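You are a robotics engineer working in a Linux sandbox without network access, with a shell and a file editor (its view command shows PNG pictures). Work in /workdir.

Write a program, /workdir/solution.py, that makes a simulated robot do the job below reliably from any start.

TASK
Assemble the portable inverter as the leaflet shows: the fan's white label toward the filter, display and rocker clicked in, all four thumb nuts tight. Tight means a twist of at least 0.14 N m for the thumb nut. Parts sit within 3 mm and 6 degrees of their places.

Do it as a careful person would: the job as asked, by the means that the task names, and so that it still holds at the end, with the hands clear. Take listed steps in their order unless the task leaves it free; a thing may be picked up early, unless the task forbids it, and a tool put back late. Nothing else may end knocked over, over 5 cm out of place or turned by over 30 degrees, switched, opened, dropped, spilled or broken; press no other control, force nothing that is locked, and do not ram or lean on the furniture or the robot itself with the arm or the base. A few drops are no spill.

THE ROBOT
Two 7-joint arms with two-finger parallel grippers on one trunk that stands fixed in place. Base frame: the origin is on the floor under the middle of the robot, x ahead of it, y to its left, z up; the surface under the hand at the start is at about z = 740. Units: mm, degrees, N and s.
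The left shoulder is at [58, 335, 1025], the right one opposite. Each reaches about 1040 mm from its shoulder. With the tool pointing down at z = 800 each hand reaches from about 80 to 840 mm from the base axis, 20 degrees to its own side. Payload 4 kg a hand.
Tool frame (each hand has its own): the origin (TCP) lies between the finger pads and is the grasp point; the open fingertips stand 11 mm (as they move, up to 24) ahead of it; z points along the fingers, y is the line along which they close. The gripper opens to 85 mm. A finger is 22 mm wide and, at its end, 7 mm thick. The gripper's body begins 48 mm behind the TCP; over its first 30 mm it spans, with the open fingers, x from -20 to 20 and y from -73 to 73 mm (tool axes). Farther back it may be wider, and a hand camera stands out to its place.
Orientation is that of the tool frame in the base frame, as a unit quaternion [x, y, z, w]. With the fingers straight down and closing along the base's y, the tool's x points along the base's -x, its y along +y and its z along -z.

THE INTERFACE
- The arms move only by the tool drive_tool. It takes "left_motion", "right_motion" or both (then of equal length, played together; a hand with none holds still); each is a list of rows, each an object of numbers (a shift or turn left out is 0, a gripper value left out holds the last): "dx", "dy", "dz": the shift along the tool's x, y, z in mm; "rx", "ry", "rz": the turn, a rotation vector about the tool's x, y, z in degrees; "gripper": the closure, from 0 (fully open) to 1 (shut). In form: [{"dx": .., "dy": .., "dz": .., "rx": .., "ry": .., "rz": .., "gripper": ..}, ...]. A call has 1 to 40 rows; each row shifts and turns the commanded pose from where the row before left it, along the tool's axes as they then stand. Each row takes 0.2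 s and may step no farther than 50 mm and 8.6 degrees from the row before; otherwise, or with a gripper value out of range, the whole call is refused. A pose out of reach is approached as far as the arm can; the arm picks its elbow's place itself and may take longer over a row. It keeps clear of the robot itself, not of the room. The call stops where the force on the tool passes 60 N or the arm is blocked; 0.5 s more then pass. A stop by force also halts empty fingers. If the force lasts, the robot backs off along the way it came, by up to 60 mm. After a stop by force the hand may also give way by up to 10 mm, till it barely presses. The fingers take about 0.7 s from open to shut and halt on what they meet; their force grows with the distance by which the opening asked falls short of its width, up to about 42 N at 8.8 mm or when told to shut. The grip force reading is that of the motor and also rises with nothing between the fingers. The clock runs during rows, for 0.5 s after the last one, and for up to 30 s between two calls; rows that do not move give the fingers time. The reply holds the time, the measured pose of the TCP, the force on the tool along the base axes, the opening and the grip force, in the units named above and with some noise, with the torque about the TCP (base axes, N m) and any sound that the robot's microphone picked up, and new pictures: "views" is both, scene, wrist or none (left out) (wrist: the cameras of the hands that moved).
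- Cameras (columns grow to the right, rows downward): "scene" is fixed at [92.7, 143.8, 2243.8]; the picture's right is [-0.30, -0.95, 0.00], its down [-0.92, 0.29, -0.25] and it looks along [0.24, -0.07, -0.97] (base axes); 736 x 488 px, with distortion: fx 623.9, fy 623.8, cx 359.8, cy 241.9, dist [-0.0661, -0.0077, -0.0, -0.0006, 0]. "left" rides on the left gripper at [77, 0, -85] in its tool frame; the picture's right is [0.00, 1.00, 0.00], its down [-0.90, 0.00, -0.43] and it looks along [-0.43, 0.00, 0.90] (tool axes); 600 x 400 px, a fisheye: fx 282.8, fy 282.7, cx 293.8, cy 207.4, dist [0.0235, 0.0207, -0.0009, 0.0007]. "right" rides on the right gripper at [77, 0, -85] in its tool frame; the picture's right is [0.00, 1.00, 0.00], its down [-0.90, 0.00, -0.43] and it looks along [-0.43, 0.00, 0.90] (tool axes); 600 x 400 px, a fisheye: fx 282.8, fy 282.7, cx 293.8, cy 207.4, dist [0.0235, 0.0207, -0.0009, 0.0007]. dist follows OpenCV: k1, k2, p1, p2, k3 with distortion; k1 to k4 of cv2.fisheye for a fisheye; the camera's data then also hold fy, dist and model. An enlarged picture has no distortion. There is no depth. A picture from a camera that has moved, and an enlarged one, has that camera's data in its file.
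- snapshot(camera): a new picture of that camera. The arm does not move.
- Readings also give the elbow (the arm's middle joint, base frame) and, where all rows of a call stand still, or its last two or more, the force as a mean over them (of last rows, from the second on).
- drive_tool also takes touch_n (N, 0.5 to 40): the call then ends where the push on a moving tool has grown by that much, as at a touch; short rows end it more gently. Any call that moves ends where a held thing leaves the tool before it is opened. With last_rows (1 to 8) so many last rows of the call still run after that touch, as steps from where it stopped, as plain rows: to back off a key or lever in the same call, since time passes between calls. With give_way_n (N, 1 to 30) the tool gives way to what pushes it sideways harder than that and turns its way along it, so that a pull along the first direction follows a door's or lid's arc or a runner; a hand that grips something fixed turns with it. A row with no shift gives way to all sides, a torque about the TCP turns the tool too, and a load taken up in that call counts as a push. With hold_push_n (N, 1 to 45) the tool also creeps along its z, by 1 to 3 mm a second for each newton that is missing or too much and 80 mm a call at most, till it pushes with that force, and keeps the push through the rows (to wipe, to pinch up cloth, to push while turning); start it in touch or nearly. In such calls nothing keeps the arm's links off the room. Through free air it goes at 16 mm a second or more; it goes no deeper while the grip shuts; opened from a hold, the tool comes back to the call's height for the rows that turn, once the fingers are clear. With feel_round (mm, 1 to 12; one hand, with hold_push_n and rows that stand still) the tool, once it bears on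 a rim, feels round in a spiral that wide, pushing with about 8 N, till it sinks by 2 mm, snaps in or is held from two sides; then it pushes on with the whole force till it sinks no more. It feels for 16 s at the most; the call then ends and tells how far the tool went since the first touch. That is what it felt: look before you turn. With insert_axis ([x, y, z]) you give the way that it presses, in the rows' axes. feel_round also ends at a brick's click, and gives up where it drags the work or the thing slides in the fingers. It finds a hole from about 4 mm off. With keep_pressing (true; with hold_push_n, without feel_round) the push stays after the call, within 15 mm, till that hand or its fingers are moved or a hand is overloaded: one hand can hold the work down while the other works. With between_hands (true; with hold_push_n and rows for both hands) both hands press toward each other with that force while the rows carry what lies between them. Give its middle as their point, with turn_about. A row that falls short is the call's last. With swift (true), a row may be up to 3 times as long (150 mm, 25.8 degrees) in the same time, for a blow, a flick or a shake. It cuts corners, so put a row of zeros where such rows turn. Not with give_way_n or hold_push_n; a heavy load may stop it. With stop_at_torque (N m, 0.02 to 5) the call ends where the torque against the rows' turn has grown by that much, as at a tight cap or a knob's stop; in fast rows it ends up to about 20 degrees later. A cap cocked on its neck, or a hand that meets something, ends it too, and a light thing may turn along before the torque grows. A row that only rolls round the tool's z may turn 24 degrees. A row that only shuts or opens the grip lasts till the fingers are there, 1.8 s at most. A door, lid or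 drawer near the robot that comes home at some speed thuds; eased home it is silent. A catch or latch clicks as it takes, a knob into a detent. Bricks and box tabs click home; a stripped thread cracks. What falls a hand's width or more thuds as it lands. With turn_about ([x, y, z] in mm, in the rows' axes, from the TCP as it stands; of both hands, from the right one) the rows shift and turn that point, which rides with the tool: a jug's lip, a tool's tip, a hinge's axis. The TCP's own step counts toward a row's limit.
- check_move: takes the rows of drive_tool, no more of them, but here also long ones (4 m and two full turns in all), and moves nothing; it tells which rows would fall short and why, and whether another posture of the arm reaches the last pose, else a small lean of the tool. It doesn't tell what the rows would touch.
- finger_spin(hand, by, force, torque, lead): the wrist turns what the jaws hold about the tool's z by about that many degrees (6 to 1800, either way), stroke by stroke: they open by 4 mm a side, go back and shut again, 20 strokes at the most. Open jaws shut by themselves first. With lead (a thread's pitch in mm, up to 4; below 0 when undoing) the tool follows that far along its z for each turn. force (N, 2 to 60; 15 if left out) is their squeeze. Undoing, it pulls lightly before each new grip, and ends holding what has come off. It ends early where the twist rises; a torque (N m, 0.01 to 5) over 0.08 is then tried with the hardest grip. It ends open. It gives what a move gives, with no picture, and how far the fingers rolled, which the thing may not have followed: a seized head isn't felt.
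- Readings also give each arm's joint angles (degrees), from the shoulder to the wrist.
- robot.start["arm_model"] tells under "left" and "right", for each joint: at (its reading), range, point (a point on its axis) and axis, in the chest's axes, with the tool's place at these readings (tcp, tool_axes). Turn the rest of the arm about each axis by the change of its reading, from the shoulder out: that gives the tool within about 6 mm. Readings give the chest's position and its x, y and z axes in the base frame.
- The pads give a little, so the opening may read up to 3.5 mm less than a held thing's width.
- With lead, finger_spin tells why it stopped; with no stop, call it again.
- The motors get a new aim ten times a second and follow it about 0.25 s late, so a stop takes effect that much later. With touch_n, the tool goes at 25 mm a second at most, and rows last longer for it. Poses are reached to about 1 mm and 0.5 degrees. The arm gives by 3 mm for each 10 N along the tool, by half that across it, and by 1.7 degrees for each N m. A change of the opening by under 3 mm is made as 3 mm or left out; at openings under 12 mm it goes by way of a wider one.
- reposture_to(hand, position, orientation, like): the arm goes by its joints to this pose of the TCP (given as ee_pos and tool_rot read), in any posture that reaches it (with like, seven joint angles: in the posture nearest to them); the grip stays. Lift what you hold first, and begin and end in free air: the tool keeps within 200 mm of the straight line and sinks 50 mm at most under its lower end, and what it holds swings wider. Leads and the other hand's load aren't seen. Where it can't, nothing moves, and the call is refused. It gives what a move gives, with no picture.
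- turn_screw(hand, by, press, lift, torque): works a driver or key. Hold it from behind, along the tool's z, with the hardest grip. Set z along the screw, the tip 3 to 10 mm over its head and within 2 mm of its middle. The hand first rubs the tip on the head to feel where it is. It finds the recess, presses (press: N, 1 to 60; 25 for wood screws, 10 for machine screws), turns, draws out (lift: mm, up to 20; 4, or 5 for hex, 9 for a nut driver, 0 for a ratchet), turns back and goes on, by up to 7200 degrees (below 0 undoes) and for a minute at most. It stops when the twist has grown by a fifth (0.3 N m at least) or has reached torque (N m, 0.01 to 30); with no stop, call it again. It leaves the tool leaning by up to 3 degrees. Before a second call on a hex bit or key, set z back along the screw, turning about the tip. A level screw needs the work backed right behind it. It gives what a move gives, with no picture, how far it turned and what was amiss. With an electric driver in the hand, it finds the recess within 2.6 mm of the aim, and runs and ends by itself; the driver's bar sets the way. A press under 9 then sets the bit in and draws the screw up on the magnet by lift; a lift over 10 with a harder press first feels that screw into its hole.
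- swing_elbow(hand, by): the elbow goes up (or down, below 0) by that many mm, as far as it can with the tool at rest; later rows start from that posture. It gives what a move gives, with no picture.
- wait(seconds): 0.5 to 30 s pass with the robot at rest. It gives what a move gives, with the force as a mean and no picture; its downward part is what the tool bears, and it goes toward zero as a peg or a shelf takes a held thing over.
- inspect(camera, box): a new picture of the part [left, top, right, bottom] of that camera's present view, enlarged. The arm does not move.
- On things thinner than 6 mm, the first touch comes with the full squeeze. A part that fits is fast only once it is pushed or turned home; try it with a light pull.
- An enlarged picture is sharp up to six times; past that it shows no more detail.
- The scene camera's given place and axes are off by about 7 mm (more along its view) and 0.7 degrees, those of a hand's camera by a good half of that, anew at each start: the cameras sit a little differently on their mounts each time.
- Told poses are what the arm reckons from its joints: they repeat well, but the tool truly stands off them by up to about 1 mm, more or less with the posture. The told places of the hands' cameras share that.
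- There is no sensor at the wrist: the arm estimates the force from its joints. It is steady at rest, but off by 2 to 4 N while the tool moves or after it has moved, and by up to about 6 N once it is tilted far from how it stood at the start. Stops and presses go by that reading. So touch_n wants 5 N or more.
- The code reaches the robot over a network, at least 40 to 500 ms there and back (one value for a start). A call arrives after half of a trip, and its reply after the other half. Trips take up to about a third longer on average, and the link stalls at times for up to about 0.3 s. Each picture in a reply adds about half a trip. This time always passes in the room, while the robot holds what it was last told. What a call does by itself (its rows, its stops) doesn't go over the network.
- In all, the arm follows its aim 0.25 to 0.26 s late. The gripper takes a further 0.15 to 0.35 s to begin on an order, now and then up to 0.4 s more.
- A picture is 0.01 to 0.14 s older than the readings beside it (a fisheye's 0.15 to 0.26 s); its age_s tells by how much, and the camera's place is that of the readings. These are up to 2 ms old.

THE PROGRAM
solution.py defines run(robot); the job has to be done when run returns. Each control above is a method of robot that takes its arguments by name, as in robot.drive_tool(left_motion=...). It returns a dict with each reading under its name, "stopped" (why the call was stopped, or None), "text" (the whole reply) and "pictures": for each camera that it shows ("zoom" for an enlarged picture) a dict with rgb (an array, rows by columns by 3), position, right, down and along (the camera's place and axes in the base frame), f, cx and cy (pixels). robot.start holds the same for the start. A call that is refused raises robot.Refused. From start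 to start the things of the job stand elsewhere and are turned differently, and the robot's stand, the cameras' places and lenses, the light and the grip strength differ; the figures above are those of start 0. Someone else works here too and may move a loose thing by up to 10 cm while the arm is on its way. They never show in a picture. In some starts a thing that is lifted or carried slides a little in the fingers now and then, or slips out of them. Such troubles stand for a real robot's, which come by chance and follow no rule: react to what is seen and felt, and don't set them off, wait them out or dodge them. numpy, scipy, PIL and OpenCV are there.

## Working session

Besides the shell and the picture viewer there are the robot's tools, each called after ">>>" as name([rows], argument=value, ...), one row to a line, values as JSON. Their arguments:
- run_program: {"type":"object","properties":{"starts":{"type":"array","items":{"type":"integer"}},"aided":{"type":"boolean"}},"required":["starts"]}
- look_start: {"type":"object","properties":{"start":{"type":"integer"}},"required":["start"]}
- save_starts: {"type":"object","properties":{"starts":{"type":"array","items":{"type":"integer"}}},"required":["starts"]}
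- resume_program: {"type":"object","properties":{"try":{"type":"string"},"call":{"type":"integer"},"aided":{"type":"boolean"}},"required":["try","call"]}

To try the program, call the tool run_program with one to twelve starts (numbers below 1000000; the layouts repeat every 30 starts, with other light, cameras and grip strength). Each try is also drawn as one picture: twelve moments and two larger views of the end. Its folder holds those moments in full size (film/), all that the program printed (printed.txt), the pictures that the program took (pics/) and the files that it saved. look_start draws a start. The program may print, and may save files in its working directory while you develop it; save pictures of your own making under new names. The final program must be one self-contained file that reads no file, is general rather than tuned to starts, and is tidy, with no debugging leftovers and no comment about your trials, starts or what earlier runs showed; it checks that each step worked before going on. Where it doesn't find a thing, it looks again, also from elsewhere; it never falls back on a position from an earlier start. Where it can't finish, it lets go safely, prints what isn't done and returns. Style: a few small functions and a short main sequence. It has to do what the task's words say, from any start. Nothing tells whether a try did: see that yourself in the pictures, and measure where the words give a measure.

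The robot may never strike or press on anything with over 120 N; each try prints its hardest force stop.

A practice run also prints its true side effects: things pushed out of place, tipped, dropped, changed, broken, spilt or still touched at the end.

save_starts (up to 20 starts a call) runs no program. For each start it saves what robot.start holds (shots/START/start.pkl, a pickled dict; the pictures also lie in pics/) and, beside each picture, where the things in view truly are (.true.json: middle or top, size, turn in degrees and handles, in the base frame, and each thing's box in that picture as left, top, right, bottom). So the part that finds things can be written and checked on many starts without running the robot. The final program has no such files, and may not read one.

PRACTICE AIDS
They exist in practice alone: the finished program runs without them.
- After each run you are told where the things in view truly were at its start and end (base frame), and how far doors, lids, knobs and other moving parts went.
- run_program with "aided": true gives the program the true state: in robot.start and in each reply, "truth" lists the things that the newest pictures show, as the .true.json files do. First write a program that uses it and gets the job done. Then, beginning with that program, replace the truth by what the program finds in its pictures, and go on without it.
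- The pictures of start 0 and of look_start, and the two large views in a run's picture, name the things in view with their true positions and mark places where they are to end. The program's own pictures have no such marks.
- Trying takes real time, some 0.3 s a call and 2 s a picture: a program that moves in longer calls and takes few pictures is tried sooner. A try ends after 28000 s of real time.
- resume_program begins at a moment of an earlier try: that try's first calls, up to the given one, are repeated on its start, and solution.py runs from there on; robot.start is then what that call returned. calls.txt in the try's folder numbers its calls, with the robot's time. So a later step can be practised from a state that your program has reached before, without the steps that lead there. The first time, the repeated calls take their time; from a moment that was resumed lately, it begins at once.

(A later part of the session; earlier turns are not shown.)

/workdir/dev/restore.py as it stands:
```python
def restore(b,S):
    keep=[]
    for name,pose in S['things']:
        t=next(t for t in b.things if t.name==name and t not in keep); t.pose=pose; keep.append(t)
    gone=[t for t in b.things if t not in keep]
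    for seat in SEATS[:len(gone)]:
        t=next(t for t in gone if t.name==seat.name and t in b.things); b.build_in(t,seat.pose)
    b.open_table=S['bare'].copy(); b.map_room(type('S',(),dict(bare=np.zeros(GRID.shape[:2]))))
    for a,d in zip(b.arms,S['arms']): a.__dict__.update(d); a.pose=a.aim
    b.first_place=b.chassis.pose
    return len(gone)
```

```bash
cd /workdir && cat src/e_*.py src/f_*.py
```

```text
# ---------------------------------------------------------------- the arms

UPPER_ARM, FOREARM, WRIST_TO_TCP = 421.0, 314.5, 309.5
DOWN = turn(y=180)
GIVE = 0.3  # mm that an arm yields for each newton
LOST = "left the tool"
WIDE_BOX = [124, 0, 464, 340]
PAD_BOXES = [[115, 225, 255, 365], [335, 225, 475, 365]]


def rows_between(start, end, step):
    distance, angle = apart(start, end)
    count = max(1, math.ceil(distance / step), math.ceil(angle / min(6, step)))
    spin = rotation_of(inverse(start) @ end) / count
    shifts = [(end - start)[:3, 3] @ (start @ turn(*spin * i))[:3, :3] / count for i in range(count)]
    return [dict(zip(("dx", "dy", "dz", "rx", "ry", "rz"), map(float, (*part, *spin)))) for part in shifts]


class Arm:
    def __init__(self, robot, side, sign, clicks):
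        self.robot, self.side, self.clicks = robot, side, clicks
        self.sign, self.signs = sign, np.array([-sign, 1, sign, 1, sign, 1, sign])
        self.shoulder = np.array([60.0, 330 * sign, 1025])
        self.load = self.grip = self.hold = None  # the thing in the hand, and its pose there
        self.read(robot.start)
        self.aim = self.parking = self.pose
        self.lens = robot.start["pictures"][side]
        self.mount = inverse(self.pose) @ camera_pose(self.lens)
        self.mount_error, self.table_tint = np.eye(4), None

    def read(self, reply):
        self.pose = shift(*reply[f"{self.side}_ee_pos"])
        self.pose[:3, :3] = Rotation.from_quat(reply[f"{self.side}_tool_rot"]).as_matrix()
        self.opening = min(85.0, max(0.0, reply[f"{self.side}_opening"]))
        self.joints = np.array(reply[f"{self.side}_joint angles"])
        if self.load:
            self.load.pose = self.pose @ self.hold

    def call(self, control, **arguments):
        reply = getattr(self.robot, control)(**arguments)
        self.read(reply)
        self.clicks += [sound for sound in ("snap", "click") if sound in str(reply.get("heard"))]
        if reply["stopped"] or control in ("reposture_to", "finger_spin"):
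            self.aim = self.pose
        if self.load and (LOST in (reply["stopped"] or "") or self.opening < 0.5):
            thing, self.load.pose, self.load = self.load, None, None
            raise Trouble(f"the {thing.name} slipped from the fingers")
        return reply

    def posture(self, pose):
        """Joint angles for a pose with the elbow straight over the arm's line, or None."""
        reach = apply(pose, (0, 0, -WRIST_TO_TCP)) - self.shoulder
        length = math.hypot(*reach)
        if not 300 < length < 729 or reach[0] < 130:
            return None
        swing = heading(reach)
        lift = arccos(reach[2] / length) - arccos((UPPER_ARM ** 2 + length ** 2 - FOREARM ** 2) / (2 * UPPER_ARM * length))
        elbow = arccos((length ** 2 - UPPER_ARM ** 2 - FOREARM ** 2) / (2 * UPPER_ARM * FOREARM))
        hand = turn(y=-lift - elbow) @ turn(z=-swing) @ pose
        for way in SIDES:
            twist, bend = heading(way * hand[:, 2]), way * arccos(hand[2, 2])
            roll = -heading(way * hand[2])
            if abs(twist) < 135 and abs(bend) < 112 and abs(roll) < 168:
                return self.signs * (swing, lift, 0, elbow, twist, bend, roll)
        return None

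    def pose_at(self, joints):
        pose = shift(*self.shoulder)
        lengths = 0, 0, UPPER_ARM, FOREARM, 0, 0, WRIST_TO_TCP
        for axis, angle, length in zip("zyzyzyz", self.signs * joints, lengths):
            pose = pose @ turn(**{axis: angle}) @ shift(z=length)
        return pose @ turn(z=180)

    def strain(self, *poses):
        """A cost that grows near the joints' limits; inf if the wrist would have to flip between the poses."""
        postures = [self.posture(pose) for pose in poses]
        if any(joints is None for joints in postures) or np.ptp(postures, 0).max() > 70:
            return math.inf
        _, _, _, elbow, twist, bend, roll = np.abs(postures).T
        excesses = [35 - elbow, (twist - 70) / 3, 25 - bend, bend - 100, (roll - 140) / 2]
        return np.maximum(0, excesses).sum(0).max() / 6

    def bodies(self, pose=None):
        """The hand and its load as (pose, shape) pairs."""
        pose = self.pose if pose is None else pose
        return [(pose, hand_shape(round(self.opening)))] + ([(pose @ self.hold, self.load.shape)] if self.load else [])

    def drive(self, rows, **options):
        return self.call("drive_tool", **{f"{self.side}_motion": rows}, **options)

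    def feel_to(self, pose, step=3.0, touch=8.0):
        """Goes straight to a pose; tells why it stopped short, if it did."""
        rows = rows_between(self.aim, pose, step)
        for first in range(0, len(rows), 40):
            stopped = self.drive(rows[first:first + 40], **({"touch_n": touch} if touch else {}))["stopped"]
            if stopped:
                return stopped
        self.aim = pose
        return None

    def move_to(self, pose, step=25.0):
        """Goes straight to a pose in free air, making up for what a push before took from the way."""
        for _ in range(3):
            stopped = self.feel_to(pose, step, touch=None)
            if stopped and LOST not in stopped:
                raise Trouble(f"the {self.side} arm was {stopped}")
            if apart(self.pose, pose)[0] < 3:
                return
            self.aim = self.pose
        raise Trouble(f"the {self.side} arm falls short")

    def push_down(self, force, **options):
        reply = self.drive([{}] * 8, hold_push_n=force, insert_axis=(-self.aim[2, :3]).tolist(), **options)
        self.aim = self.pose if reply["stopped"] else shift(z=-GIVE * force) @ self.pose

    def swing_to(self, pose, halvings=2):
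        """Goes to a pose by the joints, in two halves where the robot finds no way."""
        joints, orientation = self.posture(pose), Rotation.from_matrix(pose[:3, :3]).as_quat()
        if joints is None:
            raise Trouble(f"the {self.side} arm falls short")
        try:
            stopped = self.call("reposture_to", hand=self.side, position=pose[:3, 3].tolist(),
                                orientation=orientation.tolist(), like=joints.tolist())["stopped"]
        except self.robot.Refused:
            if not halvings:
                raise
            self.swing_to(self.pose_at((self.joints + joints) / 2 * (1, 1, 0, 1, 1, 1, 1)), halvings - 1)
            self.swing_to(pose, halvings - 1)
            return
        if stopped:
            raise Trouble(f"the {self.side} arm was stopped: {stopped}")
        self.aim = pose

    def open_to(self, opening):
        if abs(min(opening, 85) - self.opening) > 1.5:
            self.drive([{"gripper": float(np.clip(1 - opening / 85, 0, 1))}])

    def inspect(self, box, with_fingers=False):
        self.call("wait", seconds=0.5)
        picture = self.robot.inspect(camera=self.side, box=box)["pictures"]["zoom"]
        view = View(picture, camera_pose(picture) @ self.mount_error, self.table_tint)
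        if not with_fingers:
            view.block(self.pose, finger_shape(round(self.opening)))
        return view

    def view(self, point, radius):
        """An enlarged picture of what lies round a point."""
        local = apply(inverse(self.pose @ self.mount @ self.mount_error), point)
        angle = math.atan2(math.hypot(*local[:2]), local[2])
        centre = (self.lens["cx"], self.lens["cy"]) + self.lens["f"] * angle * unit(local[:2])
        half = int(np.clip(self.lens["f"] * math.atan(radius / math.hypot(*local)), 45, 170))
        column, row = np.clip(centre, half, np.subtract((600, 400), half)).astype(int).tolist()
        return self.inspect([column - half, row - half, column + half, row + half])

    def camera_at(self, place, yaw, slant):
        """The pose that puts the camera at a place, looking that far off straight down."""
        pitch = arccos(self.mount[2, 2]) - slant
        return shift(*place) @ turn(z=yaw) @ DOWN @ turn(y=pitch) @ shift(*-self.mount[:3, 3])


# ---------------------------------------------------------------- the bench

CRUISE_Z = TABLE_Z + 140  # hands and loads travel above this
SEEN, LIKELY, FITTING, SURE, PLAIN = 0.3, 0.42, 0.45, 0.5, 0.6  # levels of support
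SURVEY_OFFSETS = (0, 0), (30, -40), (-50, -25)
SURVEY_PLACES = {"right": [(400, -330), (520, -240), (400, -60)], "left": [(400, 430), (520, 260), (400, 110)]}
PLATE_SLOTS = [shift(55.1 * a, 0, 7) @ way for a in SIDES for way in HALF_TURN]
STAND_SLOTS = {"filter": [shift(z=7)], "outlet": PLATE_SLOTS, "louvre": PLATE_SLOTS}


@dataclass(eq=False)
class Thing:
    name: str
    shape: Shape
    pose: np.ndarray = None

    @property
    def centre(self):
        return apply(self.pose, self.shape.middle)


class Bench:
    """The arms, and what is known of the things on the table and of the room round it."""

    def __init__(self, robot):
        self.clicks = []  # heard lately
        self.arms = [Arm(robot, "right", -1, self.clicks), Arm(robot, "left", 1, self.clicks)]
        shapes = [("chassis", chassis_shape()), ("cover", cover_shape()), ("board", board_shape()),
                  ("stand", stand_shape()), ("filter", filter_shape()), ("outlet", outlet_shape()),
                  ("louvre", louvre_shape()), *[("rail", rail_shape())] * 2, ("fan", fan_shape()),
                  ("display", module_shape(22.85, 20, (18.07, 11.06), 19.2, "dull", "mint")),
                  ("rocker", module_shape(12.25, 9.3, (7.6, 11.95), 21.7, "shade", "red")),
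                  *[("nut", nut_shape())] * 4]
        self.things = [Thing(name, shape) for name, shape in shapes]
        self.chassis, self.first_place = self.things[0], None
        self.table, self.room = Shape(), []
        self.table.solid((0, 1300), span(900), (0, TABLE_Z))
        self.open_table, self.wall_y = np.zeros(GRID.shape[:2], bool), None
        self.missed = []  # poses of the tool at which a grip failed
        self.offsets = itertools.cycle(SURVEY_OFFSETS)

    def named(self, name):
        return [thing for thing in self.things if thing.name == name]

    def missing(self):
        return [thing for thing in self.things if thing.pose is None]

    def other(self, arm):
        return self.arms[arm is self.arms[0]]

    def holder(self, thing):
        return next((arm for arm in self.arms if arm.load is thing), None)

    def pairs(self, *without):
        return [(thing.pose, thing.shape) for thing in self.things if thing.pose is not None and thing not in without]

    def build_in(self, thing, place):
        """Makes a part one with the chassis; the cover's lines take over from those it hides."""
        self.things.remove(thing)
        self.chassis.shape = self.chassis.shape.joined(thing.shape, place)
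        if thing.name == "cover":
            self.chassis.shape.marks = thing.shape.marks + np.pad(place[:3, 3], (0, 7))

    # ---- moving about

    def drawn_in(self, arm, pose, inward=0.0):
        """The pose drawn toward the arm's home, as far as asked or needed to reach it."""
        homeward = np.subtract((430, 230 * arm.sign), pose[:2, 3])
        poses = (shift(*homeward * share) @ pose for share in np.arange(inward, 1.01, 0.03))
        return next((drawn for drawn in poses if arm.posture(drawn) is not None), pose)

    def raised(self, arm, pose, inward=0.0):
        """The pose lifted to cruising height."""
        lowest = min(apply(body, shape.corners)[:, 2].min() for body, shape in arm.bodies(pose))
        return self.drawn_in(arm, shift(z=max(0.0, CRUISE_Z - lowest)) @ pose, inward)

    def rise(self, arm, inward=0.0):
        pose = self.raised(arm, arm.aim, inward)
        if apart(pose, arm.aim)[0] > 3:
            arm.move_to(pose)

    def swing_gap(self, arm, start, end):
        """The least clearance on the way between two poses."""
        first, last = arm.posture(start), arm.posture(end)
        if last is None:
            return -math.inf
        obstacles = self.pairs(arm.load) + self.room + self.other(arm).bodies()
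        return min(gap(*body, obstacles, 20) for joints in np.linspace(arm.joints if first is None else first, last, 16)
                   for body in arm.bodies(arm.pose_at(joints)))

    def travel(self, arm, pose):
        """Takes the hand to cruising height over a pose, by the most direct way that is clear."""
        ways = []
        for inwards in sorted(itertools.product((0, 0.25, 0.6, 1), repeat=2), key=sum):
            start, end = self.raised(arm, arm.aim, inwards[0]), self.raised(arm, pose, inwards[1])
            ways.append((self.swing_gap(arm, start, end), inwards[0], end))
            if ways[-1][0] > 15:
                break
        clearance, inward, end = max(ways, key=lambda way: way[0])
        if clearance < 0:
            raise Trouble(f"the {arm.side} arm has no clear way")
        self.rise(arm)
        self.rise(arm, inward)
        if max(apart(end, arm.aim)) > 1:
            arm.swing_to(end)
        if apart(end, self.raised(arm, pose))[0] > 3:
            arm.move_to(self.raised(arm, pose))

    def park(self, arm):
        if apart(arm.aim, arm.parking)[0] > 3:
            self.travel(arm, arm.parking)
        if not arm.load:
            arm.open_to(85)

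    def choose_parking(self, arm):
        """A place at the arm's own side, from where its camera watches the chassis."""
        x, y, z = self.chassis.centre
        place = max(x - 230, 330), max(y + 390 * arm.sign, self.wall_y + 140), z + 330
        sight = self.chassis.centre - place
        arm.parking = arm.camera_at(place, heading(sight), arccos(-unit(sight)[2]))

    def overlook(self, arm, point, yaws=range(0, 360, 20)):
        """Takes the hand to where its camera looks down on a point."""
        def effort(pose):
            joints = arm.posture(pose)
            if joints is None or gap(pose, hand_shape(85), self.room) < 10:
                return math.inf
            return np.abs(joints - arm.joints).max() + 2 * arccos(-pose[2, 2])

        poses = [arm.camera_at(point + (turn(z=yaw) @ turn(y=-slant))[:3, 2] * 300, yaw, slant)
                 for yaw in yaws for slant in (25, 40)]
        self.travel(arm, min(poses, key=effort))

    # ---- looking

    def sweep_poses(self, arm, offset):
        askew = math.copysign(26, arm.joints[6] * arm.sign)  # the wrist can't point the camera at the shoulder
        ahead = 0 if self.chassis.pose is None else np.clip(self.chassis.centre[0] - 570, 0, 90)
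        places = np.add(SURVEY_PLACES[arm.side], (offset[0] + ahead, offset[1] * arm.sign))
        return [arm.camera_at((*place, 1190), heading(place - arm.shoulder[:2]) + askew, 20) for place in places]

    def sweep(self, arm, offset):
        """Wide views of the arm's half of the table."""
        views = []
        for pose in self.sweep_poses(arm, offset):
            self.travel(arm, pose)
            views.append(arm.inspect(WIDE_BOX))
            if arm.load:
                views[-1].block(*arm.bodies()[1])
        if arm.table_tint is None:
            arm.table_tint = table_tint(views)
        for view in views:
            view.table_tint = arm.table_tint
        return views

    def close_views(self, arm, point, radius):
        """Two views of a point from different sides."""
        views = []
        for turned in (0, 70):
            yaw = heading(-arm.pose[:, 0])
            self.overlook(arm, point, [yaw + a * (turned + more) for a in SIDES for more in (0, 20, 40, 60)])
            views.append(arm.view(point, radius))
        return views

    def calibrate(self, arm, views):
        """Finds the camera's true place on the hand, and corrects the views for it."""
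        chassis = self.chassis
        guess = self.search(chassis, Survey(views), LIKELY).pose if chassis.pose is None else chassis.pose
        if guess is None:
            raise Trouble("the chassis is not in sight")
        close, chassis.pose = self.close_views(arm, apply(guess, chassis.shape.middle), 160), None
        pads = [arm.inspect(box, with_fingers=True) for box in PAD_BOXES]
        arm.mount_error, chassis.pose = mount_error(pads, arm.pose, close, chassis.shape, guess), guess
        for view in views:
            view.pose = view.pose @ arm.mount_error

    def spans(self, thing, pose, mm):
        """How far to look for a thing; one that stands upright stays so."""
        degrees = min(15, 40 * mm / thing.shape.radius)
        return flat(mm, degrees) if pose[2, 2] > 0.9999 else free(mm, 2 * degrees)

    def check(self, thing, views, pose, mm):
        return recognise(views, thing.shape, pose, self.spans(thing, pose, mm), self.pairs(thing))

    def search(self, thing, survey, least, ways=None):
        """Looks for a thing in the stand, then lying on the table in so many of its ways."""
        taken, shape = footprint(self.pairs(thing)), thing.shape
        barred = (GRID[..., 0] > ndimage.grey_closing(self.far_edge(survey), 70)) & (shape.radius < 90)
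        stand, best = self.named("stand")[0], Fit(None, least)
        slots = [stand.pose @ slot for slot in STAND_SLOTS.get(thing.name, []) if stand.pose is not None]
        for guesses in [slots, *(survey.guesses(shape, rest, taken, barred) for rest in shape.rests[:ways])]:
            for guess in guesses:
                found = self.check(thing, survey.views, guess, 2 if guesses is slots else max(8, shape.radius / 5))
                best = max(best, found, key=lambda candidate: candidate.support)
                if best.support > PLAIN:
                    break
            if best.support > SURE:
                break
        return best

    def far_edge(self, survey):
        """For each y of the grid, the x where the open table ends."""
        lying = self.pairs(*(arm.load for arm in self.arms))
        self.open_table |= ndimage.binary_opening(survey.bare > 0.5, iterations=3) | footprint(lying, 12)
        return np.where(self.open_table, GRID[..., 0], 0).max(0) * (self.open_table.sum(0) > 30)

    def map_room(self, survey):
        """Takes all beyond the open table for the leaning leaflet, and its right edge for a wall."""
        edge, ys, wall, beyond = self.far_edge(survey), GRID[0, :, 1], Shape(), Shape()
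        self.wall_y, leaning = ys[np.flatnonzero(edge)[0]], shift(z=TABLE_Z) @ turn(y=28)
        wall.solid((0, 1300), (-900, self.wall_y + 5), (0, 2000))
        for i in range(0, len(ys), 10):
            x, y, z = apply(inverse(leaning), (edge[i:i + 10].min() - 3, ys[i], TABLE_Z))
            beyond.solid((x, x + 1300), (y, y + 10 * CELL), (z, z + 310))
        self.room = [(np.eye(4), wall), (leaning, beyond)]

    def identify(self, views):
        """Finds the plain cases first, then the rest with a closer look."""
        survey = Survey(views)
        for thing in self.things:
            if thing.pose is not None and not self.holder(thing):
                found = self.check(thing, views, thing.pose, 12)
                thing.pose = found.pose if found.support > SURE else None
        for thing in self.missing():
            thing.pose = self.search(thing, survey, SURE, ways=1).pose
        self.map_room(survey)
        for thing in self.missing():
            guess = self.search(thing, survey, SEEN).pose
            if guess is not None:
                arm = self.arms[int(guess[1, 3] > 0)]
                views += self.close_views(arm, apply(guess, thing.shape.middle), thing.shape.radius + 60)
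                self.park(arm)
                found = self.check(thing, views[-2:], guess, 8)
                thing.pose = (found if found.support > SURE else self.search(thing, Survey(views), LIKELY)).pose
        self.map_room(survey)

    def survey(self):
        """Finds all things anew; for those that are missing it looks again from elsewhere."""
        views = []
        for arm in self.arms:
            arm.parking = self.sweep_poses(arm, (0, 0))[0]
            self.park(arm)
        for offset in itertools.islice(self.offsets, 2):
            for arm in reversed(self.arms):
                swept = self.sweep(arm, offset)
                if not arm.mount_error[:3, 3].any():
                    self.calibrate(arm, swept)
                self.park(arm)
                views += swept
            self.identify(views)
            if not self.missing():
                break
        if self.chassis.pose is None:
            raise Trouble("the chassis is not in sight")
        if self.first_place is None:
            self.first_place = self.chassis.pose
        for arm in self.arms:
            self.choose_parking(arm)

    def refit(self, thing, views, *spans, pivot=None):
        """Measures a thing that should be about where it was, within the first spans that do."""
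        others, best = self.pairs(thing), Fit(None, FITTING)
        for some in spans:
            found = fit(views, thing.shape, thing.pose, some, others, pivot)
            found.support *= likeness(views, thing.shape, found.pose, others) ** 0.5
            best = max(best, found, key=lambda candidate: candidate.support)
            if best.support > PLAIN:
                break
        if best.pose is None:
            raise Trouble(f"the {thing.name} is not where it should be")
        thing.pose = best.pose
```

```bash
cd /workdir && cat src/g_*.py src/h_*.py
```

```text
# ---------------------------------------------------------------- choosing grips

PLAY = 9  # the fingers come and go this much wider than the thing
APPROACH, LIFT = 28, 35


@dataclass(eq=False)
class Grip:
    pose: np.ndarray  # of the tool, in the thing's frame
    width: float
    cost: float


@dataclass
class Hold:
    """A grip by an arm on a thing at a pose."""
    arm: Arm
    grip: Grip
    pose: np.ndarray
    lean: np.ndarray
    cost: float


@functools.cache
def grips_of(shape):
    """All grips on the shape's pinches, from every side where the hand clears the shape."""
    grips = []
    for pinch, angle, side in itertools.product(shape.pinches, range(0, 360, 15), SIDES):
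        closing = side * np.eye(3)[pinch.axis]
        along = turn(*closing * angle)[:3, (pinch.axis + 1) % 3]
        slant = math.radians(45 - abs(angle % 90 - 45))
        depth = (pinch.depth - 11 * math.sin(slant)) / math.cos(slant)
        axes = np.eye(4)
        axes[:3, :3] = np.stack([np.cross(closing, along), closing, along], 1)
        pose = shift(*pinch.point) @ turn(y=pinch.skew) @ axes @ shift(z=depth - tip_z(pinch.width))
        if gap(pose, open_hand(pinch.width), [(np.eye(4), shape)]) > 0.5:
            for same in (symmetry @ pose for symmetry in shape.symmetries):
                if not any(np.abs(same - grip.pose).max() < 0.01 for grip in grips):
                    grips.append(Grip(same, pinch.width, pinch.cost))
    return grips


def grip_in(arm):
    """The grip that a hand now has on its load."""
    return Grip(inverse(arm.hold), arm.grip.width, 0.0)


def open_hand(width):
    return hand_shape(min(85, round(width + PLAY)))


def crowding(bench, arm, tool, width, thing):
    """A cost for the neighbours of an open hand; inf where it doesn't fit or has no way there."""
    hand, obstacles = open_hand(width), bench.pairs(thing) + bench.room
    if gap(tool, hand, [(np.eye(4), bench.table)]) < 0.3:
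        return math.inf
    clearance, before = gap(tool, hand, obstacles, 8), tool @ shift(z=-APPROACH)
    if clearance < 0.3 or min(gap(shift(z=z) @ before, hand, obstacles, 1) for z in (0, 40)) < 0.3:
        return math.inf
    above, parked = bench.drawn_in(arm, shift(z=110) @ before), [(bench.other(arm).parking, hand_shape(85))]
    if arm.strain(tool, before, above) == math.inf or min(gap(tool, hand, parked), gap(above, hand_shape(85), parked + bench.room)) < 10:
        return math.inf
    misses = sum(apart(missed, tool)[0] < 15 and abs(missed[:, 1] @ tool[:, 1]) > 0.9 for missed in bench.missed)
    across = max(0, -arm.sign * apply(tool, (0, 0, -WRIST_TO_TCP))[1] - 50)
    return (8 - clearance) / 2 + 4 * misses + across / 60


def holds_at(bench, thing, poses, among=None, headroom=50, most_tilt=62, leans=(0,)):
    """For each arm and grip, the cheapest hold on the thing at any of these poses."""
    holds = {}
    for arm, grip in itertools.product(bench.arms, grips_of(thing.shape)) if among is None else among:
        options = []
        for pose, lean in itertools.product(poses, leans):
            tilt = arccos(-pose[2, :3] @ grip.pose[:3, 2])
            if tilt <= most_tilt:
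                leaning = moved(np.eye(4), shift(0, -np.sign(lean) * grip.width / 2, 18), (0, 0, 0, lean, 0, 0))
                tool = pose @ grip.pose @ leaning
                strain = arm.strain(tool, shift(z=headroom) @ tool)
                options.append(Hold(arm, grip, pose, leaning, grip.cost / 2 + strain + (tilt / 15) ** 1.5 + abs(lean)))
        for hold in sorted((hold for hold in options if hold.cost < math.inf), key=lambda hold: hold.cost):
            hold.cost += crowding(bench, arm, hold.pose @ grip.pose @ hold.lean, grip.width, thing)
            if hold.cost < math.inf:
                holds[arm, grip] = hold
                break
    return holds


def takes_of(bench, thing):
    """The holds on a thing where it lies; the hand may lean a little to get there."""
    return holds_at(bench, thing, [thing.pose], headroom=LIFT, leans=(0, 4, -4, 8, -8))


def best_carry(takes, gives):
    """The cheapest (cost, take, give) with one arm and grip, or None."""
    def carry(take, give):
        first, last = (take.arm.posture(hold.pose @ hold.grip.pose @ hold.lean) for hold in (take, give))
        travel = np.abs(last - first).max() / 120 + np.abs(first - take.arm.joints).max() / 300
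        return take.cost + give.cost + travel, take, give

    return min((carry(takes[key], gives[key]) for key in takes if key in gives), key=lambda way: way[0], default=None)


def cheapest(holds, count):
    """The best few holds of each arm."""
    ranked = sorted(holds, key=lambda key: holds[key].cost)
    return {key: holds[key] for side in ("right", "left") for key in [key for key in ranked if key[0].side == side][:count]}


def free_spots(bench, thing, rest):
    """Poses for the thing on the open table, the roomy ones between the arms first."""
    open_table = bench.open_table & ~footprint(bench.pairs(thing))
    room = ndimage.distance_transform_edt(open_table) * CELL
    merit = 4 * np.minimum(room, max(70, thing.shape.radius)) - np.linalg.norm(GRID - (430, 0), axis=2)
    for _ in range(8):
        place = GRID[np.unravel_index(merit.argmax(), merit.shape)]
        merit[np.linalg.norm(GRID - place, axis=2) < 60] = -np.inf
        poses = [thing.shape.lying(rest, *place, yaw) for yaw in range(0, 360 // len(thing.shape.symmetries), 30)]
        yield [pose for pose in poses if open_table[footprint([(pose, thing.shape)], 15)].all()]


def best_relay(bench, thing, takes, gives):
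    """A carry to a spot on the table from where another carry reaches the goal, or None."""
    takes, gives = cheapest(takes, 16), cheapest(gives, 8)
    for poses in free_spots(bench, thing, thing.shape.rests[0]):
        relays = []
        for pose in poses:
            second = best_carry(holds_at(bench, thing, [pose], gives), gives)
            first = second and best_carry(takes, holds_at(bench, thing, [pose], takes))
            if first:
                relays.append((first[0] + second[0], *first[1:]))
        if relays:
            return min(relays, key=lambda way: way[0])
    return None


def meeting_pose(bench, thing, take, give):
    """The (cost, pose) of the thing in the air at which both arms reach their grips best."""
    def cost(pose):
        tools = [(hold.arm, pose @ hold.grip.pose) for hold in (take, give)]
        wrists_apart = sum(arm.sign * apply(tool, (0, 0, -WRIST_TO_TCP))[1] for arm, tool in tools)
        if wrists_apart < 260:
            return math.inf
        return sum(2 * arm.strain(tool, tool @ shift(z=-90)) + 3 * (1 + tool[2, 2]) ** 2 for arm, tool in tools)

    turns = Rotation.random(500, 0).as_rotvec(degrees=True)
    poses = [shift(x, 0, 1010) @ turn(*spin) @ shift(*-thing.shape.middle) for x in (430, 520) for spin in turns]
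    return min(((cost(pose), pose) for pose in poses), key=lambda meeting: meeting[0])


def best_handover(bench, thing, takes, gives):
    """The cheapest (take, give, meeting pose) with two different arms, or None."""
    def clearance(take, give):
        return gap(take.grip.pose, open_hand(take.grip.width), [(give.grip.pose, open_hand(give.grip.width))], 12)

    pairs = [(take.cost + give.cost - clearance(take, give) / 3, take, give) for take in takes.values()
             for give in cheapest(gives, 8).values() if take.arm is not give.arm and clearance(take, give) > 4]
    for _, take, give in sorted(pairs, key=lambda pair: pair[0])[:12]:
        cost, pose = meeting_pose(bench, thing, take, give)
        if cost < 12:
            return take, give, pose
    return None


# ---------------------------------------------------------------- handling things

def close_on(arm, thing, grip):
    arm.open_to(grip.width - 10)
    if not max(1, grip.width - 4) < arm.opening < grip.width + 2:
        raise Trouble(f"the fingers did not close on the {thing.name}")
    arm.load, arm.grip, arm.hold = thing, grip, inverse(grip.pose)


def let_go(arm):
    """Opens a little and backs off."""
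    arm.load = None
    arm.open_to(arm.opening + PLAY)
    arm.move_to(arm.pose @ shift(z=-APPROACH), 10)


def reach_for(bench, thing, hold, spans):
    """Closes in on a thing that the hand is facing, looking at it on the way, and grips it."""
    arm, tool = hold.arm, hold.grip.pose @ hold.lean
    bench.refit(thing, [arm.view(thing.centre, thing.shape.radius + 25)], spans(8))
    arm.open_to(hold.grip.width + PLAY)
    arm.move_to(thing.pose @ tool @ shift(z=-APPROACH), 18)
    bench.refit(thing, [arm.view(thing.centre, thing.shape.radius + 12)], spans(3))
    arm.move_to(thing.pose @ tool @ shift(z=3 - APPROACH))
    arm.feel_to(thing.pose @ tool, 4)
    if apart(arm.pose, thing.pose @ tool)[0] > 1.5:
        raise Trouble(f"something is in the way of the {thing.name}")
    close_on(arm, thing, hold.grip)


def take_hold(bench, thing, take):
    tool = thing.pose @ take.grip.pose @ take.lean
    bench.park(bench.other(take.arm))
    bench.missed.append(tool)
    bench.travel(take.arm, tool @ shift(z=-APPROACH))
    reach_for(bench, thing, take, lambda mm: bench.spans(thing, thing.pose, mm))
    bench.missed.pop()


def pick_up(bench, thing, take):
    take_hold(bench, thing, take)
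    take.arm.move_to(shift(z=LIFT) @ take.arm.aim, 7)


def measure_load(bench, arm, views):
    """Finds how the thing sits in the fingers now; it slides and swings mostly along the pads."""
    pads = arm.pose @ shift(z=tip_z(arm.opening) - 5)
    bench.refit(arm.load, views, (8, 0.7, 8, 2, 14, 2), (20, 1, 20, 15, 40, 15), pivot=pads)
    arm.hold = inverse(arm.pose) @ arm.load.pose


def put_down(bench, arm, pose):
    """Lowers the load until it touches, and lets go."""
    thing = arm.load
    bench.travel(arm, pose @ inverse(arm.hold))
    view = arm.view(thing.centre, thing.shape.radius + 15)
    with contextlib.suppress(Trouble):
        measure_load(bench, arm, [view])
        arm.move_to(shift(z=25) @ pose @ inverse(arm.hold), 15)
    arm.feel_to(shift(z=-0.5) @ pose @ inverse(arm.hold))
    if not arm.load or thing.pose[2, 3] > pose[2, 3] + thing.shape.radius:
        raise Trouble(f"the {thing.name} did not get to the table")
    let_go(arm)
    thing.pose = pose


def hand_over(bench, giver, give, meeting):
    thing, taker = giver.load, give.arm
    bench.travel(giver, meeting @ inverse(giver.hold))
    measure_load(bench, giver, [giver.view(thing.centre, thing.shape.radius + 15)])
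    bench.travel(taker, thing.pose @ give.grip.pose @ shift(z=-90))
    reach_for(bench, thing, give, lambda mm: (mm, mm, mm, 0, 0, 0))
    let_go(giver)
    giver.move_to(giver.aim @ shift(z=-60))
    bench.park(giver)


def set_aside(bench, arm):
    """Puts the load on a free spot of the table, lying in any way that the hand allows."""
    thing, grip = arm.load, grip_in(arm)
    for rest in (*thing.shape.rests[:2], turn(*rotation_of(thing.pose))):
        for poses in free_spots(bench, thing, rest):
            for hold in holds_at(bench, thing, poses, [(arm, grip)], most_tilt=80).values():
                put_down(bench, arm, hold.pose)
                return
    raise Trouble(f"there is no place to put the {thing.name} down")


def regrip(bench, thing, takes, gives):
    """Brings the thing nearer to a hold that suits: by way of the table, or from hand to hand."""
    if carry := best_relay(bench, thing, takes, gives):
        pick_up(bench, thing, carry[1])
        put_down(bench, carry[2].arm, carry[2].pose)
        return
    spots = (holds_at(bench, thing, poses) for poses in free_spots(bench, thing, thing.shape.rests[0]))
    for holds in itertools.chain([gives], spots):
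        if handover := best_handover(bench, thing, takes, holds):
            take, give, meeting = handover
            pick_up(bench, thing, take)
            hand_over(bench, take.arm, give, meeting)
            return
    raise Trouble(f"the {thing.name} can't be taken the right way round")


def fetch(bench, thing, goals, **limits):
    """Gets the thing into a hand that can bring it to one of the goals; returns that hold."""
    for _ in range(5):
        if arm := bench.holder(thing):
            for give in holds_at(bench, thing, goals, [(arm, grip_in(arm))], **limits).values():
                return give
            set_aside(bench, arm)
        if thing.pose is None:
            raise Trouble(f"the {thing.name} is not in sight")
        gives = holds_at(bench, thing, goals, **limits)
        takes = takes_of(bench, thing)
        if not takes or not gives:
            raise Trouble(f"no hand gets at the {thing.name} and its place")
        if carry := best_carry(takes, gives):
            pick_up(bench, thing, carry[1])
            return carry[2]
        regrip(bench, thing, takes, gives)
    raise Trouble(f"the {thing.name} can't be taken the right way round")
```

```bash
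cd /workdir && cat src/i_*.py; cat dev/hook.py dev/fast.py dev/resume.py dev/ed.py
```

```text
# ---------------------------------------------------------------- the job

@dataclass
class Seat:
    name: str
    pose: np.ndarray  # in the chassis
    entry: float  # how far above its seat the part first meets something
    short: float = 0.0  # how far above its seat the part is let go
    clicks: bool = False
    most_tilt: float = 62.0  # of the hand that brings it


COVER_TOP = 84.0
CLEAR_Z = 107.0  # parts pass over the studs at this height in the chassis
UPRIGHT_REACH = 710.0
TWIST = 0.25  # N m, well over the 0.14 that count as tight
SEATS = [Seat("rail", shift(-8.03, 39.15, FLOOR_Z), 14),
         Seat("rail", shift(-8.03, -39.15, FLOOR_Z) @ turn(z=180), 14),
         Seat("fan", shift(96.33, 0, FLOOR_Z), 14),
         Seat("filter", shift(112.4, 0, FLOOR_Z), 14, short=8.5),
         Seat("board", shift(-8.03, 0, 13.5), 11),
         Seat("outlet", shift(-STUD_X, 0, FLOOR_Z), 77),
         Seat("louvre", shift(STUD_X, 0, FLOOR_Z), 77),
         Seat("cover", shift(0, 0, COVER_TOP - 77.44), 77),
         Seat("display", shift(-80.25, 0, COVER_TOP - 11.1), 12, clicks=True, most_tilt=20),
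         Seat("rocker", shift(80.2, 0, COVER_TOP - 11.1), 12, clicks=True, most_tilt=20),
         *(Seat("nut", shift(a * STUD_X, b * STUD_Y, COVER_TOP), 9, short=4.5, most_tilt=6)
           for a, b in ((1, 1), (-1, -1), (1, -1), (-1, 1)))]


def stud_reach(bench, pose):
    """How far the worst stud is from its nearer shoulder."""
    studs = apply(pose, [seat.pose[:3, 3] for seat in SEATS if seat.name == "nut"])
    return max(min(math.dist(stud[:2], arm.shoulder[:2]) for arm in bench.arms) for stud in studs)


def draw_near(bench):
    """Slides the chassis a little by a post if an upright hand can't reach all studs, once there is room."""
    def cost(pose):
        return max(stud_reach(bench, pose), UPRIGHT_REACH - 15) + sum(apart(pose, chassis.pose)) / 10

    chassis = bench.chassis
    if stud_reach(bench, chassis.pose) < UPRIGHT_REACH or any(arm.load for arm in bench.arms):
        return
    goals = [shift(*turn(z=way)[:3, 0] * -mm) @ bench.first_place @ turn(z=yaw)
             for way, mm, yaw in itertools.product((-40, -20, 0, 20, 40), (20, 30, 38), range(-16, 17, 4))]
    takes = holds_at(bench, chassis, [chassis.pose], headroom=APPROACH, most_tilt=20)
    for goal in sorted(goals, key=cost):
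        if stud_reach(bench, goal) < UPRIGHT_REACH - 6 and gap(goal, chassis.shape, bench.pairs(chassis) + bench.room) > 15:
            ways = {grip: apart(chassis.pose @ grip.pose, goal @ grip.pose)[0] for grip in grips_of(chassis.shape)}
            leading = [(arm, grip) for arm, grip in takes if ways[grip] > 0.7 * max(ways.values())]
            if carry := best_carry(takes, holds_at(bench, chassis, [goal], leading, headroom=APPROACH)):
                arm = carry[1].arm
                take_hold(bench, chassis, carry[1])
                arm.feel_to(goal @ arm.grip.pose, 2, touch=20)
                let_go(arm)
                bench.refit(chassis, [arm.view(chassis.centre, 150)], flat(10, 6))
                return


def clear_round(bench, cover, place):
    """Moves aside the small parts that would be hard to get at with the cover in place."""
    for thing in bench.things:
        if thing.shape.radius < 35 and thing.pose is not None and gap(thing.pose, thing.shape, [(place, cover.shape)], 90) < 90:
            lying, cover.pose = cover.pose, place
            later = min((take.cost for take in takes_of(bench, thing).values()), default=math.inf)
            cover.pose = lying
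            take = min(takes_of(bench, thing).values(), key=lambda hold: hold.cost, default=None)
            if take and later > take.cost + 5:
                pick_up(bench, thing, take)
                set_aside(bench, take.arm)


def side_view(bench, arm, point, radius):
    """The parked hand's view, matched to where the working hand sees the chassis; [] if unclear."""
    view, chassis = bench.other(arm).view(point, radius), bench.chassis
    view.block(*arm.bodies()[0])
    found = fit([view], chassis.shape, chassis.pose, flat(6, 1), bench.pairs(chassis))
    view.pose = chassis.pose @ inverse(found.pose) @ view.pose
    return [view] if found.support > 0.4 else []


def find_place(bench, arm, seat, place):
    """Carries the part over the chassis and measures where its place is."""
    chassis = bench.chassis
    aside = -170 * np.sign(chassis.pose[0, 1]) * (seat.name == "cover")  # the cover would hide the chassis
    bench.travel(arm, chassis.pose @ shift(y=aside) @ place @ inverse(arm.hold))
    bench.refit(chassis, [arm.view(chassis.centre, 150)], flat(10, 4))
    if seat.name == "nut":  # the cover has some play round the studs
        view = arm.view(apply(chassis.pose @ place, (0, 0, 4)), 20)
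        stud = fit([view], stud_shape(), chassis.pose @ place, flat(2, 0), bench.pairs(chassis))
        if stud.support > 0.45:
            return inverse(chassis.pose) @ stud.pose
    return place


def check_label(bench, arm, views):
    """Makes sure which face of the held fan has the white label."""
    fan = arm.load
    this_way, turned = (likeness(views, fan.shape, fan.pose @ way, bench.pairs(fan)) for way in HALF_TURN)
    if turned > this_way + 0.1:
        arm.hold = arm.hold @ HALF_TURN[1]
        raise Trouble("the fan's label is on its other face")


def line_up(bench, arm, seat, place):
    """Brings the held part to just over its place in the chassis, by sight."""
    thing, chassis = arm.load, bench.chassis
    for low in (False, True, True, True):
        view = arm.view(thing.centre, thing.shape.radius + 30)
        in_sight = visible_marks(view, chassis.shape, chassis.pose, bench.pairs(chassis)).sum()
        if low and in_sight > 60 and seat.name not in ("cover", "nut"):
            bench.refit(chassis, [view], flat(1.5, 0))
        views = [view, *side_view(bench, arm, (thing.centre + chassis.centre) / 2, 130)]
        measure_load(bench, arm, views)
        if seat.name == "fan" and not low:
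            check_label(bench, arm, views)
        over = shift(z=seat.entry + 4) @ chassis.pose @ place
        off = np.abs(apply(over, thing.shape.corners) - apply(thing.pose, thing.shape.corners)).max()
        if not low:
            arm.move_to(shift(z=CLEAR_Z - place[2, 3]) @ chassis.pose @ place @ inverse(arm.hold), 12)
        arm.feel_to(over @ inverse(arm.hold), 5)
        if off < 1:
            return


def lower(bench, arm, seat, place):
    """Lowers the held part into its place, feeling round where it catches; tells whether it went in."""
    goal = shift(z=seat.short) @ bench.chassis.pose @ place @ inverse(arm.hold)
    entered = max(0.0, seat.entry - seat.short - 6)
    for height, step in ((entered, 1.5), (min(entered, 10), 4), (-1, 1.5)):
        if arm.feel_to(shift(z=height) @ goal, step, touch=10):
            break
    if seat.clicks:  # its clips rub from the start
        arm.push_down(15)
    low_enough = goal[2, 3] + (7.5 if seat.clicks else 2.2)
    if arm.pose[2, 3] > low_enough:
        arm.push_down(20, feel_round=3)
    if arm.pose[2, 3] > low_enough:
        return False
    if seat.clicks:
        arm.push_down(45)
    return True


def press(bench, arm, thing, seat, place):
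    """Presses a part home from above, with the fingertips on its rim; returns the arm that did it."""
    above = shift(z=APPROACH) @ bench.chassis.pose @ place
    holds = holds_at(bench, thing, [above], headroom=0, most_tilt=20)
    if not holds:
        raise Trouble(f"no hand gets onto the {thing.name}")
    hold = min(holds.values(), key=lambda hold: 5 * hold.cost + sum(apart(above @ hold.grip.pose, hold.arm.pose)) / 40)
    opening, tool = max(0, round(hold.grip.width - 6.5)), above @ hold.grip.pose
    if hold.arm is not arm or apart(tool, arm.pose)[1] > 25:
        arm = hold.arm
        bench.park(bench.other(arm))
        bench.travel(arm, tool)
    arm.move_to(tool, 10)
    arm.open_to(opening)
    clearance = gap(tool, finger_shape(opening), [(thing.pose, thing.shape)])
    arm.move_to(shift(z=2 - clearance) @ tool, 3)
    for force in (10, 45 if seat.clicks else 30):
        arm.push_down(force)
    if seat.clicks and not bench.clicks:
        arm.feel_to(shift(z=-5) @ arm.aim, 1, touch=10)
    arm.move_to(tool, 6)
    return arm


def screw_down(arm):
    """Spins the nut till the twist stops the hand twice running."""
    arm.load, stops = None, 0
    for _ in range(7):
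        reply = arm.call("finger_spin", hand=arm.side, by=1800, lead=0.8, torque=TWIST)
        stops = stops + 1 if "torque asked" in (reply["stopped"] or "") else 0
        if stops >= 2 and reply["fingers rolled"] < 20:
            return
    raise Trouble("the nut does not get tight")


def seat_error(bench, arm, thing, place):
    """Looks at a part that was let go; tells how far it is off its place sideways and upward."""
    arm.open_to(60)
    views = [arm.view(thing.centre, thing.shape.radius + 20), *side_view(bench, arm, thing.centre, 110)]
    bench.refit(thing, views, (3, 3, 10, 8, 8, 4))
    off = apply(thing.pose, thing.shape.corners) - apply(bench.chassis.pose @ place, thing.shape.corners)
    return np.linalg.norm(off.mean(0)[:2]), (off[:, 2].max() + off[:, 2].mean()) / 2


def settle(bench, arm, seat, place):
    """Lets go of the part and presses it while it stands proud; tells whether it sits as it should."""
    thing = arm.load
    if seat.name == "nut":
        screw_down(arm)
    let_go(arm)
    for presses in range(3):
        aside, proud = seat_error(bench, arm, thing, place)
        if aside < 2.5 and proud < 1.8 and (bench.clicks or not seat.clicks):
            return True
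        if aside > 3 or proud > seat.entry - 2 or seat.name == "nut" or presses == 2:
            return False
        arm = press(bench, arm, thing, seat, place)


def mount(bench, seat):
    chassis = bench.chassis
    draw_near(bench)
    thing = min(bench.named(seat.name), key=lambda it: -1 if bench.holder(it) else math.inf if it.pose is None
                else apart(it.pose, chassis.pose @ seat.pose)[0])
    if seat.name == "cover" and not bench.holder(thing):
        clear_round(bench, thing, chassis.pose @ seat.pose)
    for _ in range(3):
        goals = [shift(z=seat.short) @ chassis.pose @ seat.pose @ symmetry for symmetry in thing.shape.symmetries]
        give = fetch(bench, thing, goals, headroom=max(APPROACH, CLEAR_Z - seat.pose[2, 3]), most_tilt=seat.most_tilt)
        arm = give.arm
        bench.clicks.clear()
        place = find_place(bench, arm, seat, inverse(chassis.pose) @ shift(z=-seat.short) @ give.pose)
        line_up(bench, arm, seat, place)
        if lower(bench, arm, seat, place) and settle(bench, arm, seat, place):
            bench.build_in(thing, seat.pose)
            return
    raise Trouble(f"the {seat.name} does not sit in its place")


def stand_clear(bench):
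    """Takes the hands up and away from whatever they were at; a load stays in its hand."""
    for arm in sorted(bench.arms, key=lambda arm: bool(arm.load)):
        with contextlib.suppress(Trouble, arm.robot.Refused):
            if not arm.load and gap(*arm.bodies()[0], bench.pairs()) < 15:
                let_go(arm)
            bench.park(arm)


def persist(bench, step, tries=4):
    """Does a step; when it goes wrong, looks at everything anew and tries again."""
    for attempt in range(tries):
        try:
            if attempt or bench.first_place is None:
                bench.survey()
            step()
            return True
        except (Trouble, bench.arms[0].robot.Refused) as trouble:
            print(f"Trouble: {trouble}")
            stand_clear(bench)
    return False


def run(robot):
    bench, seats = Bench(robot), list(SEATS)
    while seats and persist(bench, lambda: mount(bench, seats[0])):
        seats.pop(0)
    for arm in bench.arms:
        if arm.load:
            persist(bench, lambda: arm.load and set_aside(bench, arm), tries=2)
    stand_clear(bench)
    print("Not done: " + ", ".join(seat.name for seat in seats) if seats else "The inverter is assembled.")


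# ======================= DEV HOOKS
import sys, os, time, pickle, traceback, re
np.set_printoptions(precision=2, suppress=True, linewidth=200)
def V6(T): return np.r_[T[:3,3], rotation_of(T)]
class Dev: n=0; t=0; bench=None; k=0; truth={}
class Spy:
    def __init__(s, robot): s.r=robot; s.start=robot.start; s.Refused=robot.Refused
    def __getattr__(s, name):
        def call(**k):
            r=getattr(s.r,name)(**k); Dev.n+=1; Dev.t=r.get('time_s',Dev.t)
            h=k.get('hand') or ('left' if 'left_motion' in k else 'right' if 'right_motion' in k else None)
            extra=' | '.join(l for l in r['text'].split('\n') if l and not re.match(r'(time_s|left_|right_|chest|\w+ joints allow)',l))
            if 'heard' in r['text']: print('HEARD',repr(r.get('heard')),[x for x in r if not x.startswith(('left','right'))])
            if h:
                rows=k.get(h+'_motion'); o={a:b for a,b in k.items() if not a.endswith('motion') and a not in('hand','position','orientation','like')}
                print(f"  #{Dev.n} t={Dev.t} {name[:6]} {h[0]} {len(rows) if rows else ''} {o or ''} p={r[h+'_ee_pos']} F={r[h+'_contact_force']} op={r[h+'_opening']}/{r[h+'_grasp_force']}", np.round(r[h+'_joint angles']).astype(int) if name[0] in 'rf' else '', 'STOP '+r['stopped'] if r['stopped'] else '', extra[:300])
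            elif name=='wait' and 'sound' in r['text']: print('  wait',extra[:200])
            return r
        return call
def overlay(view,items,g=0.7,others=()):
    im=np.ascontiguousarray((255*(view.image[...,::-1]/255)**g).astype('u1'))
    for k,(pose,shape) in enumerate(items):
        P,W=marks_from(view,shape,pose); s=visible_marks(view,shape,pose,others)
        a=view.project(P[s]); t=unit(view.project(P[s]+0.1*W[s])-a)
        for u,v in zip(a,t): cv2.line(im,tuple(((u-2.5*v)*16).astype(int)),tuple(((u+2.5*v)*16).astype(int)),[(0,0,255),(0,255,0),(255,0,255),(0,255,255)][k%4],1,cv2.LINE_AA,4)
    return np.ascontiguousarray(im[::-1,::-1])
def wrap(owner,name):
    def deco(f):
        if owner is None: old=globals()[name]; globals()[name]=lambda *a,**k:f(old,*a,**k)
        else: old=getattr(owner,name); setattr(owner,name,lambda *a,**k:f(old,*a,**k))
    return deco
@wrap(Arm,'inspect')
def _(old,arm,*a,**k):
    v=old(arm,*a,**k); v.n=Dev.n
    with open('views.pkl','ab') as f: pickle.dump(dict(n=Dev.n,side=arm.side,pose=v.pose,f=v.focal,c=v.centre,tint=v.table_tint,tool=arm.pose,opening=arm.opening,err=arm.mount_error,box=a[0]),f)
    return v
@wrap(None,'fit')
def _(old,views,shape,pose,spans,others=(),pivot=None):
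    f=old(views,shape,pose,spans,others,pivot); who=sys._getframe(2).f_code.co_name
    if who not in('recognise','mount_error','<listcomp>'):
        name=next((t.name for t in Dev.bench.things if t.shape is shape),'?'); m=shift(*shape.middle)
        print(f"  FIT {who} {name} v{[v.n for v in views]} s={f.support:.2f} c={likeness(views,shape,f.pose,others):.2f} n={[int(visible_marks(v,shape,f.pose,others).sum()) for v in views]} d={V6(inverse(pose@m)@f.pose@m)}")
        for v in views: cv2.imwrite(f'ov/{v.n:03d}_{name}.jpg',overlay(v,[(f.pose,shape)],others=others))
        with open('fits.pkl','ab') as o: pickle.dump(dict(name=name,views=[(v.n,v.pose,np.packbits(v.open>0)) for v in views],pose=pose,spans=spans,who=who,pivot=pivot,found=f.pose,others=[(p,s.boxes) for p,s in others]),o)
    return f
@wrap(Bench,'check')
def _(old,b,thing,views,pose,*a):
    f=old(b,thing,views,pose,*a); print(f"   check {thing.name} {apply(f.pose,thing.shape.middle).round()} {f.support:.2f}"); return f
@wrap(None,'mount_error')
def _(old,*a):
    try: e=old(*a); print('MOUNT',V6(e)); return e
    finally: print('MOUNTINFO',getattr(mount_error,'info',None))
@wrap(Bench,'__init__')
def _(old,b,robot): old(b,robot); Dev.bench=b
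@wrap(Bench,'identify')
def _(old,b,views):
    old(b,views)
    print('SURVEY',Dev.n,'wall',b.wall_y,[(t.name,None if t.pose is None else t.centre.round().astype(int).tolist()) for t in b.things])
    for v in views: cv2.imwrite(f'ov/{v.n:03d}_survey.jpg',overlay(v,b.pairs()))
def state(b):
    return dict(things=[(t.name,t.pose) for t in b.things],bare=b.open_table,wall=b.wall_y,room=b.room[0][1].boxes,arms=[dict(mount_error=a.mount_error,table_tint=a.table_tint,parking=a.parking,aim=a.aim,mount=a.mount,joints=a.joints,lens={k:a.lens[k] for k in('f','cx','cy')}) for a in b.arms])
@wrap(None,'mount')
def _(old,b,seat):
    i=[s is seat for s in SEATS].index(True)
    print(f'== STEP {i} {seat.name} call={Dev.n} t={Dev.t} real={time.time()-Dev.t0:.0f} cpu={time.process_time():.0f}')
    pickle.dump(state(b),open(f'state_{Dev.n}.pkl','wb')); return old(b,seat)
@wrap(None,'pick_up')
def _(old,b,thing,take):
    T=thing.pose@take.grip.pose@take.lean
    print(f'TAKE {thing.name} {take.arm.side} w={take.grip.width} tilt={arccos(-T[2,2]):.0f} cost={take.cost:.1f}'); return old(b,thing,take)
@wrap(None,'seat_error')
def _(old,b,arm,thing,place):
    e=old(b,arm,thing,place); print(f'ERROR {thing.name} {e[0]:.2f} {e[1]:.2f}'); return e
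@wrap(None,'lower')
def _(old,b,arm,seat,place):
    ok=old(b,arm,seat,place); print(f'HEIGHT {seat.name} {ok}',V6(inverse(b.chassis.pose@place)@arm.load.pose),'hold',V6(arm.grip.pose@arm.hold)); return ok
@wrap(None,'stand_clear')
def _(old,b):
    if sys.exc_info()[0]: print('WHERE',' > '.join(f.name for f in traceback.extract_tb(sys.exc_info()[2]) if f.name not in('_','<lambda>')))
    return old(b)
@wrap(None,'run')
def _(old,robot):
    out=sys.stdout; sys.stdout=open('log.txt','w',buffering=1); os.makedirs('ov',exist_ok=True); Dev.t0=time.time(); cv2.setNumThreads(1)
    try: old(Spy(robot))
    except Exception: traceback.print_exc(file=sys.stdout); print(traceback.format_exc()[-60:],file=out)
    print(f'== END call={Dev.n} t={Dev.t} real={time.time()-Dev.t0:.0f} cpu={time.process_time():.0f}')

# nuts are only started
def screw_down(arm):
    arm.load=None; arm.call("finger_spin", hand=arm.side, by=170, lead=0.8, torque=TWIST)
@wrap(None,'seat_error')
def _(old,b,arm,thing,place):
    e=old(b,arm,thing,place); return (e[0],e[1]-5*(thing.name=='nut'))

exec(open('/workdir/dev/restore.py').read())
def resumed(robot,path):
    S=pickle.load(open(path,'rb'))
    robot.start['pictures']={h:robot.r.snapshot(camera=h)['pictures'][h] for h in('left','right')}; Dev.n+=2
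    b=Bench(robot); k=restore(b,S)
    for a in b.arms: a.read(robot.start)
    return b,k
def main(f):
    def run(robot):
        out=sys.stdout; sys.stdout=open('log.txt','w',buffering=1); os.makedirs('ov',exist_ok=True); Dev.t0=time.time(); cv2.setNumThreads(1)
        try: f(Spy(robot))
        except Exception: traceback.print_exc(file=sys.stdout); print(traceback.format_exc()[-250:],file=out)
        print(f'== END call={Dev.n} t={Dev.t} real={time.time()-Dev.t0:.0f} cpu={time.process_time():.0f}')
    globals()['run']=run
def sub(f,*pairs):
    import glob
    f=f if '/' in f else glob.glob('/workdir/src/'+f+'*')[0]; s=open(f).read()
    for a,b in zip(pairs[::2],pairs[1::2]):
        assert a in s,(f,a); s=s.replace(a,b)
    open(f,'w').write(s)
def cut(f,a,b,new):
    import glob
    f=f if '/' in f else glob.glob('/workdir/src/'+f+'*')[0]; s=open(f).read()
    i=s.index(a); j=s.index(b,i+1) if b else len(s); open(f,'w').write(s[:i]+new+s[j:])
```

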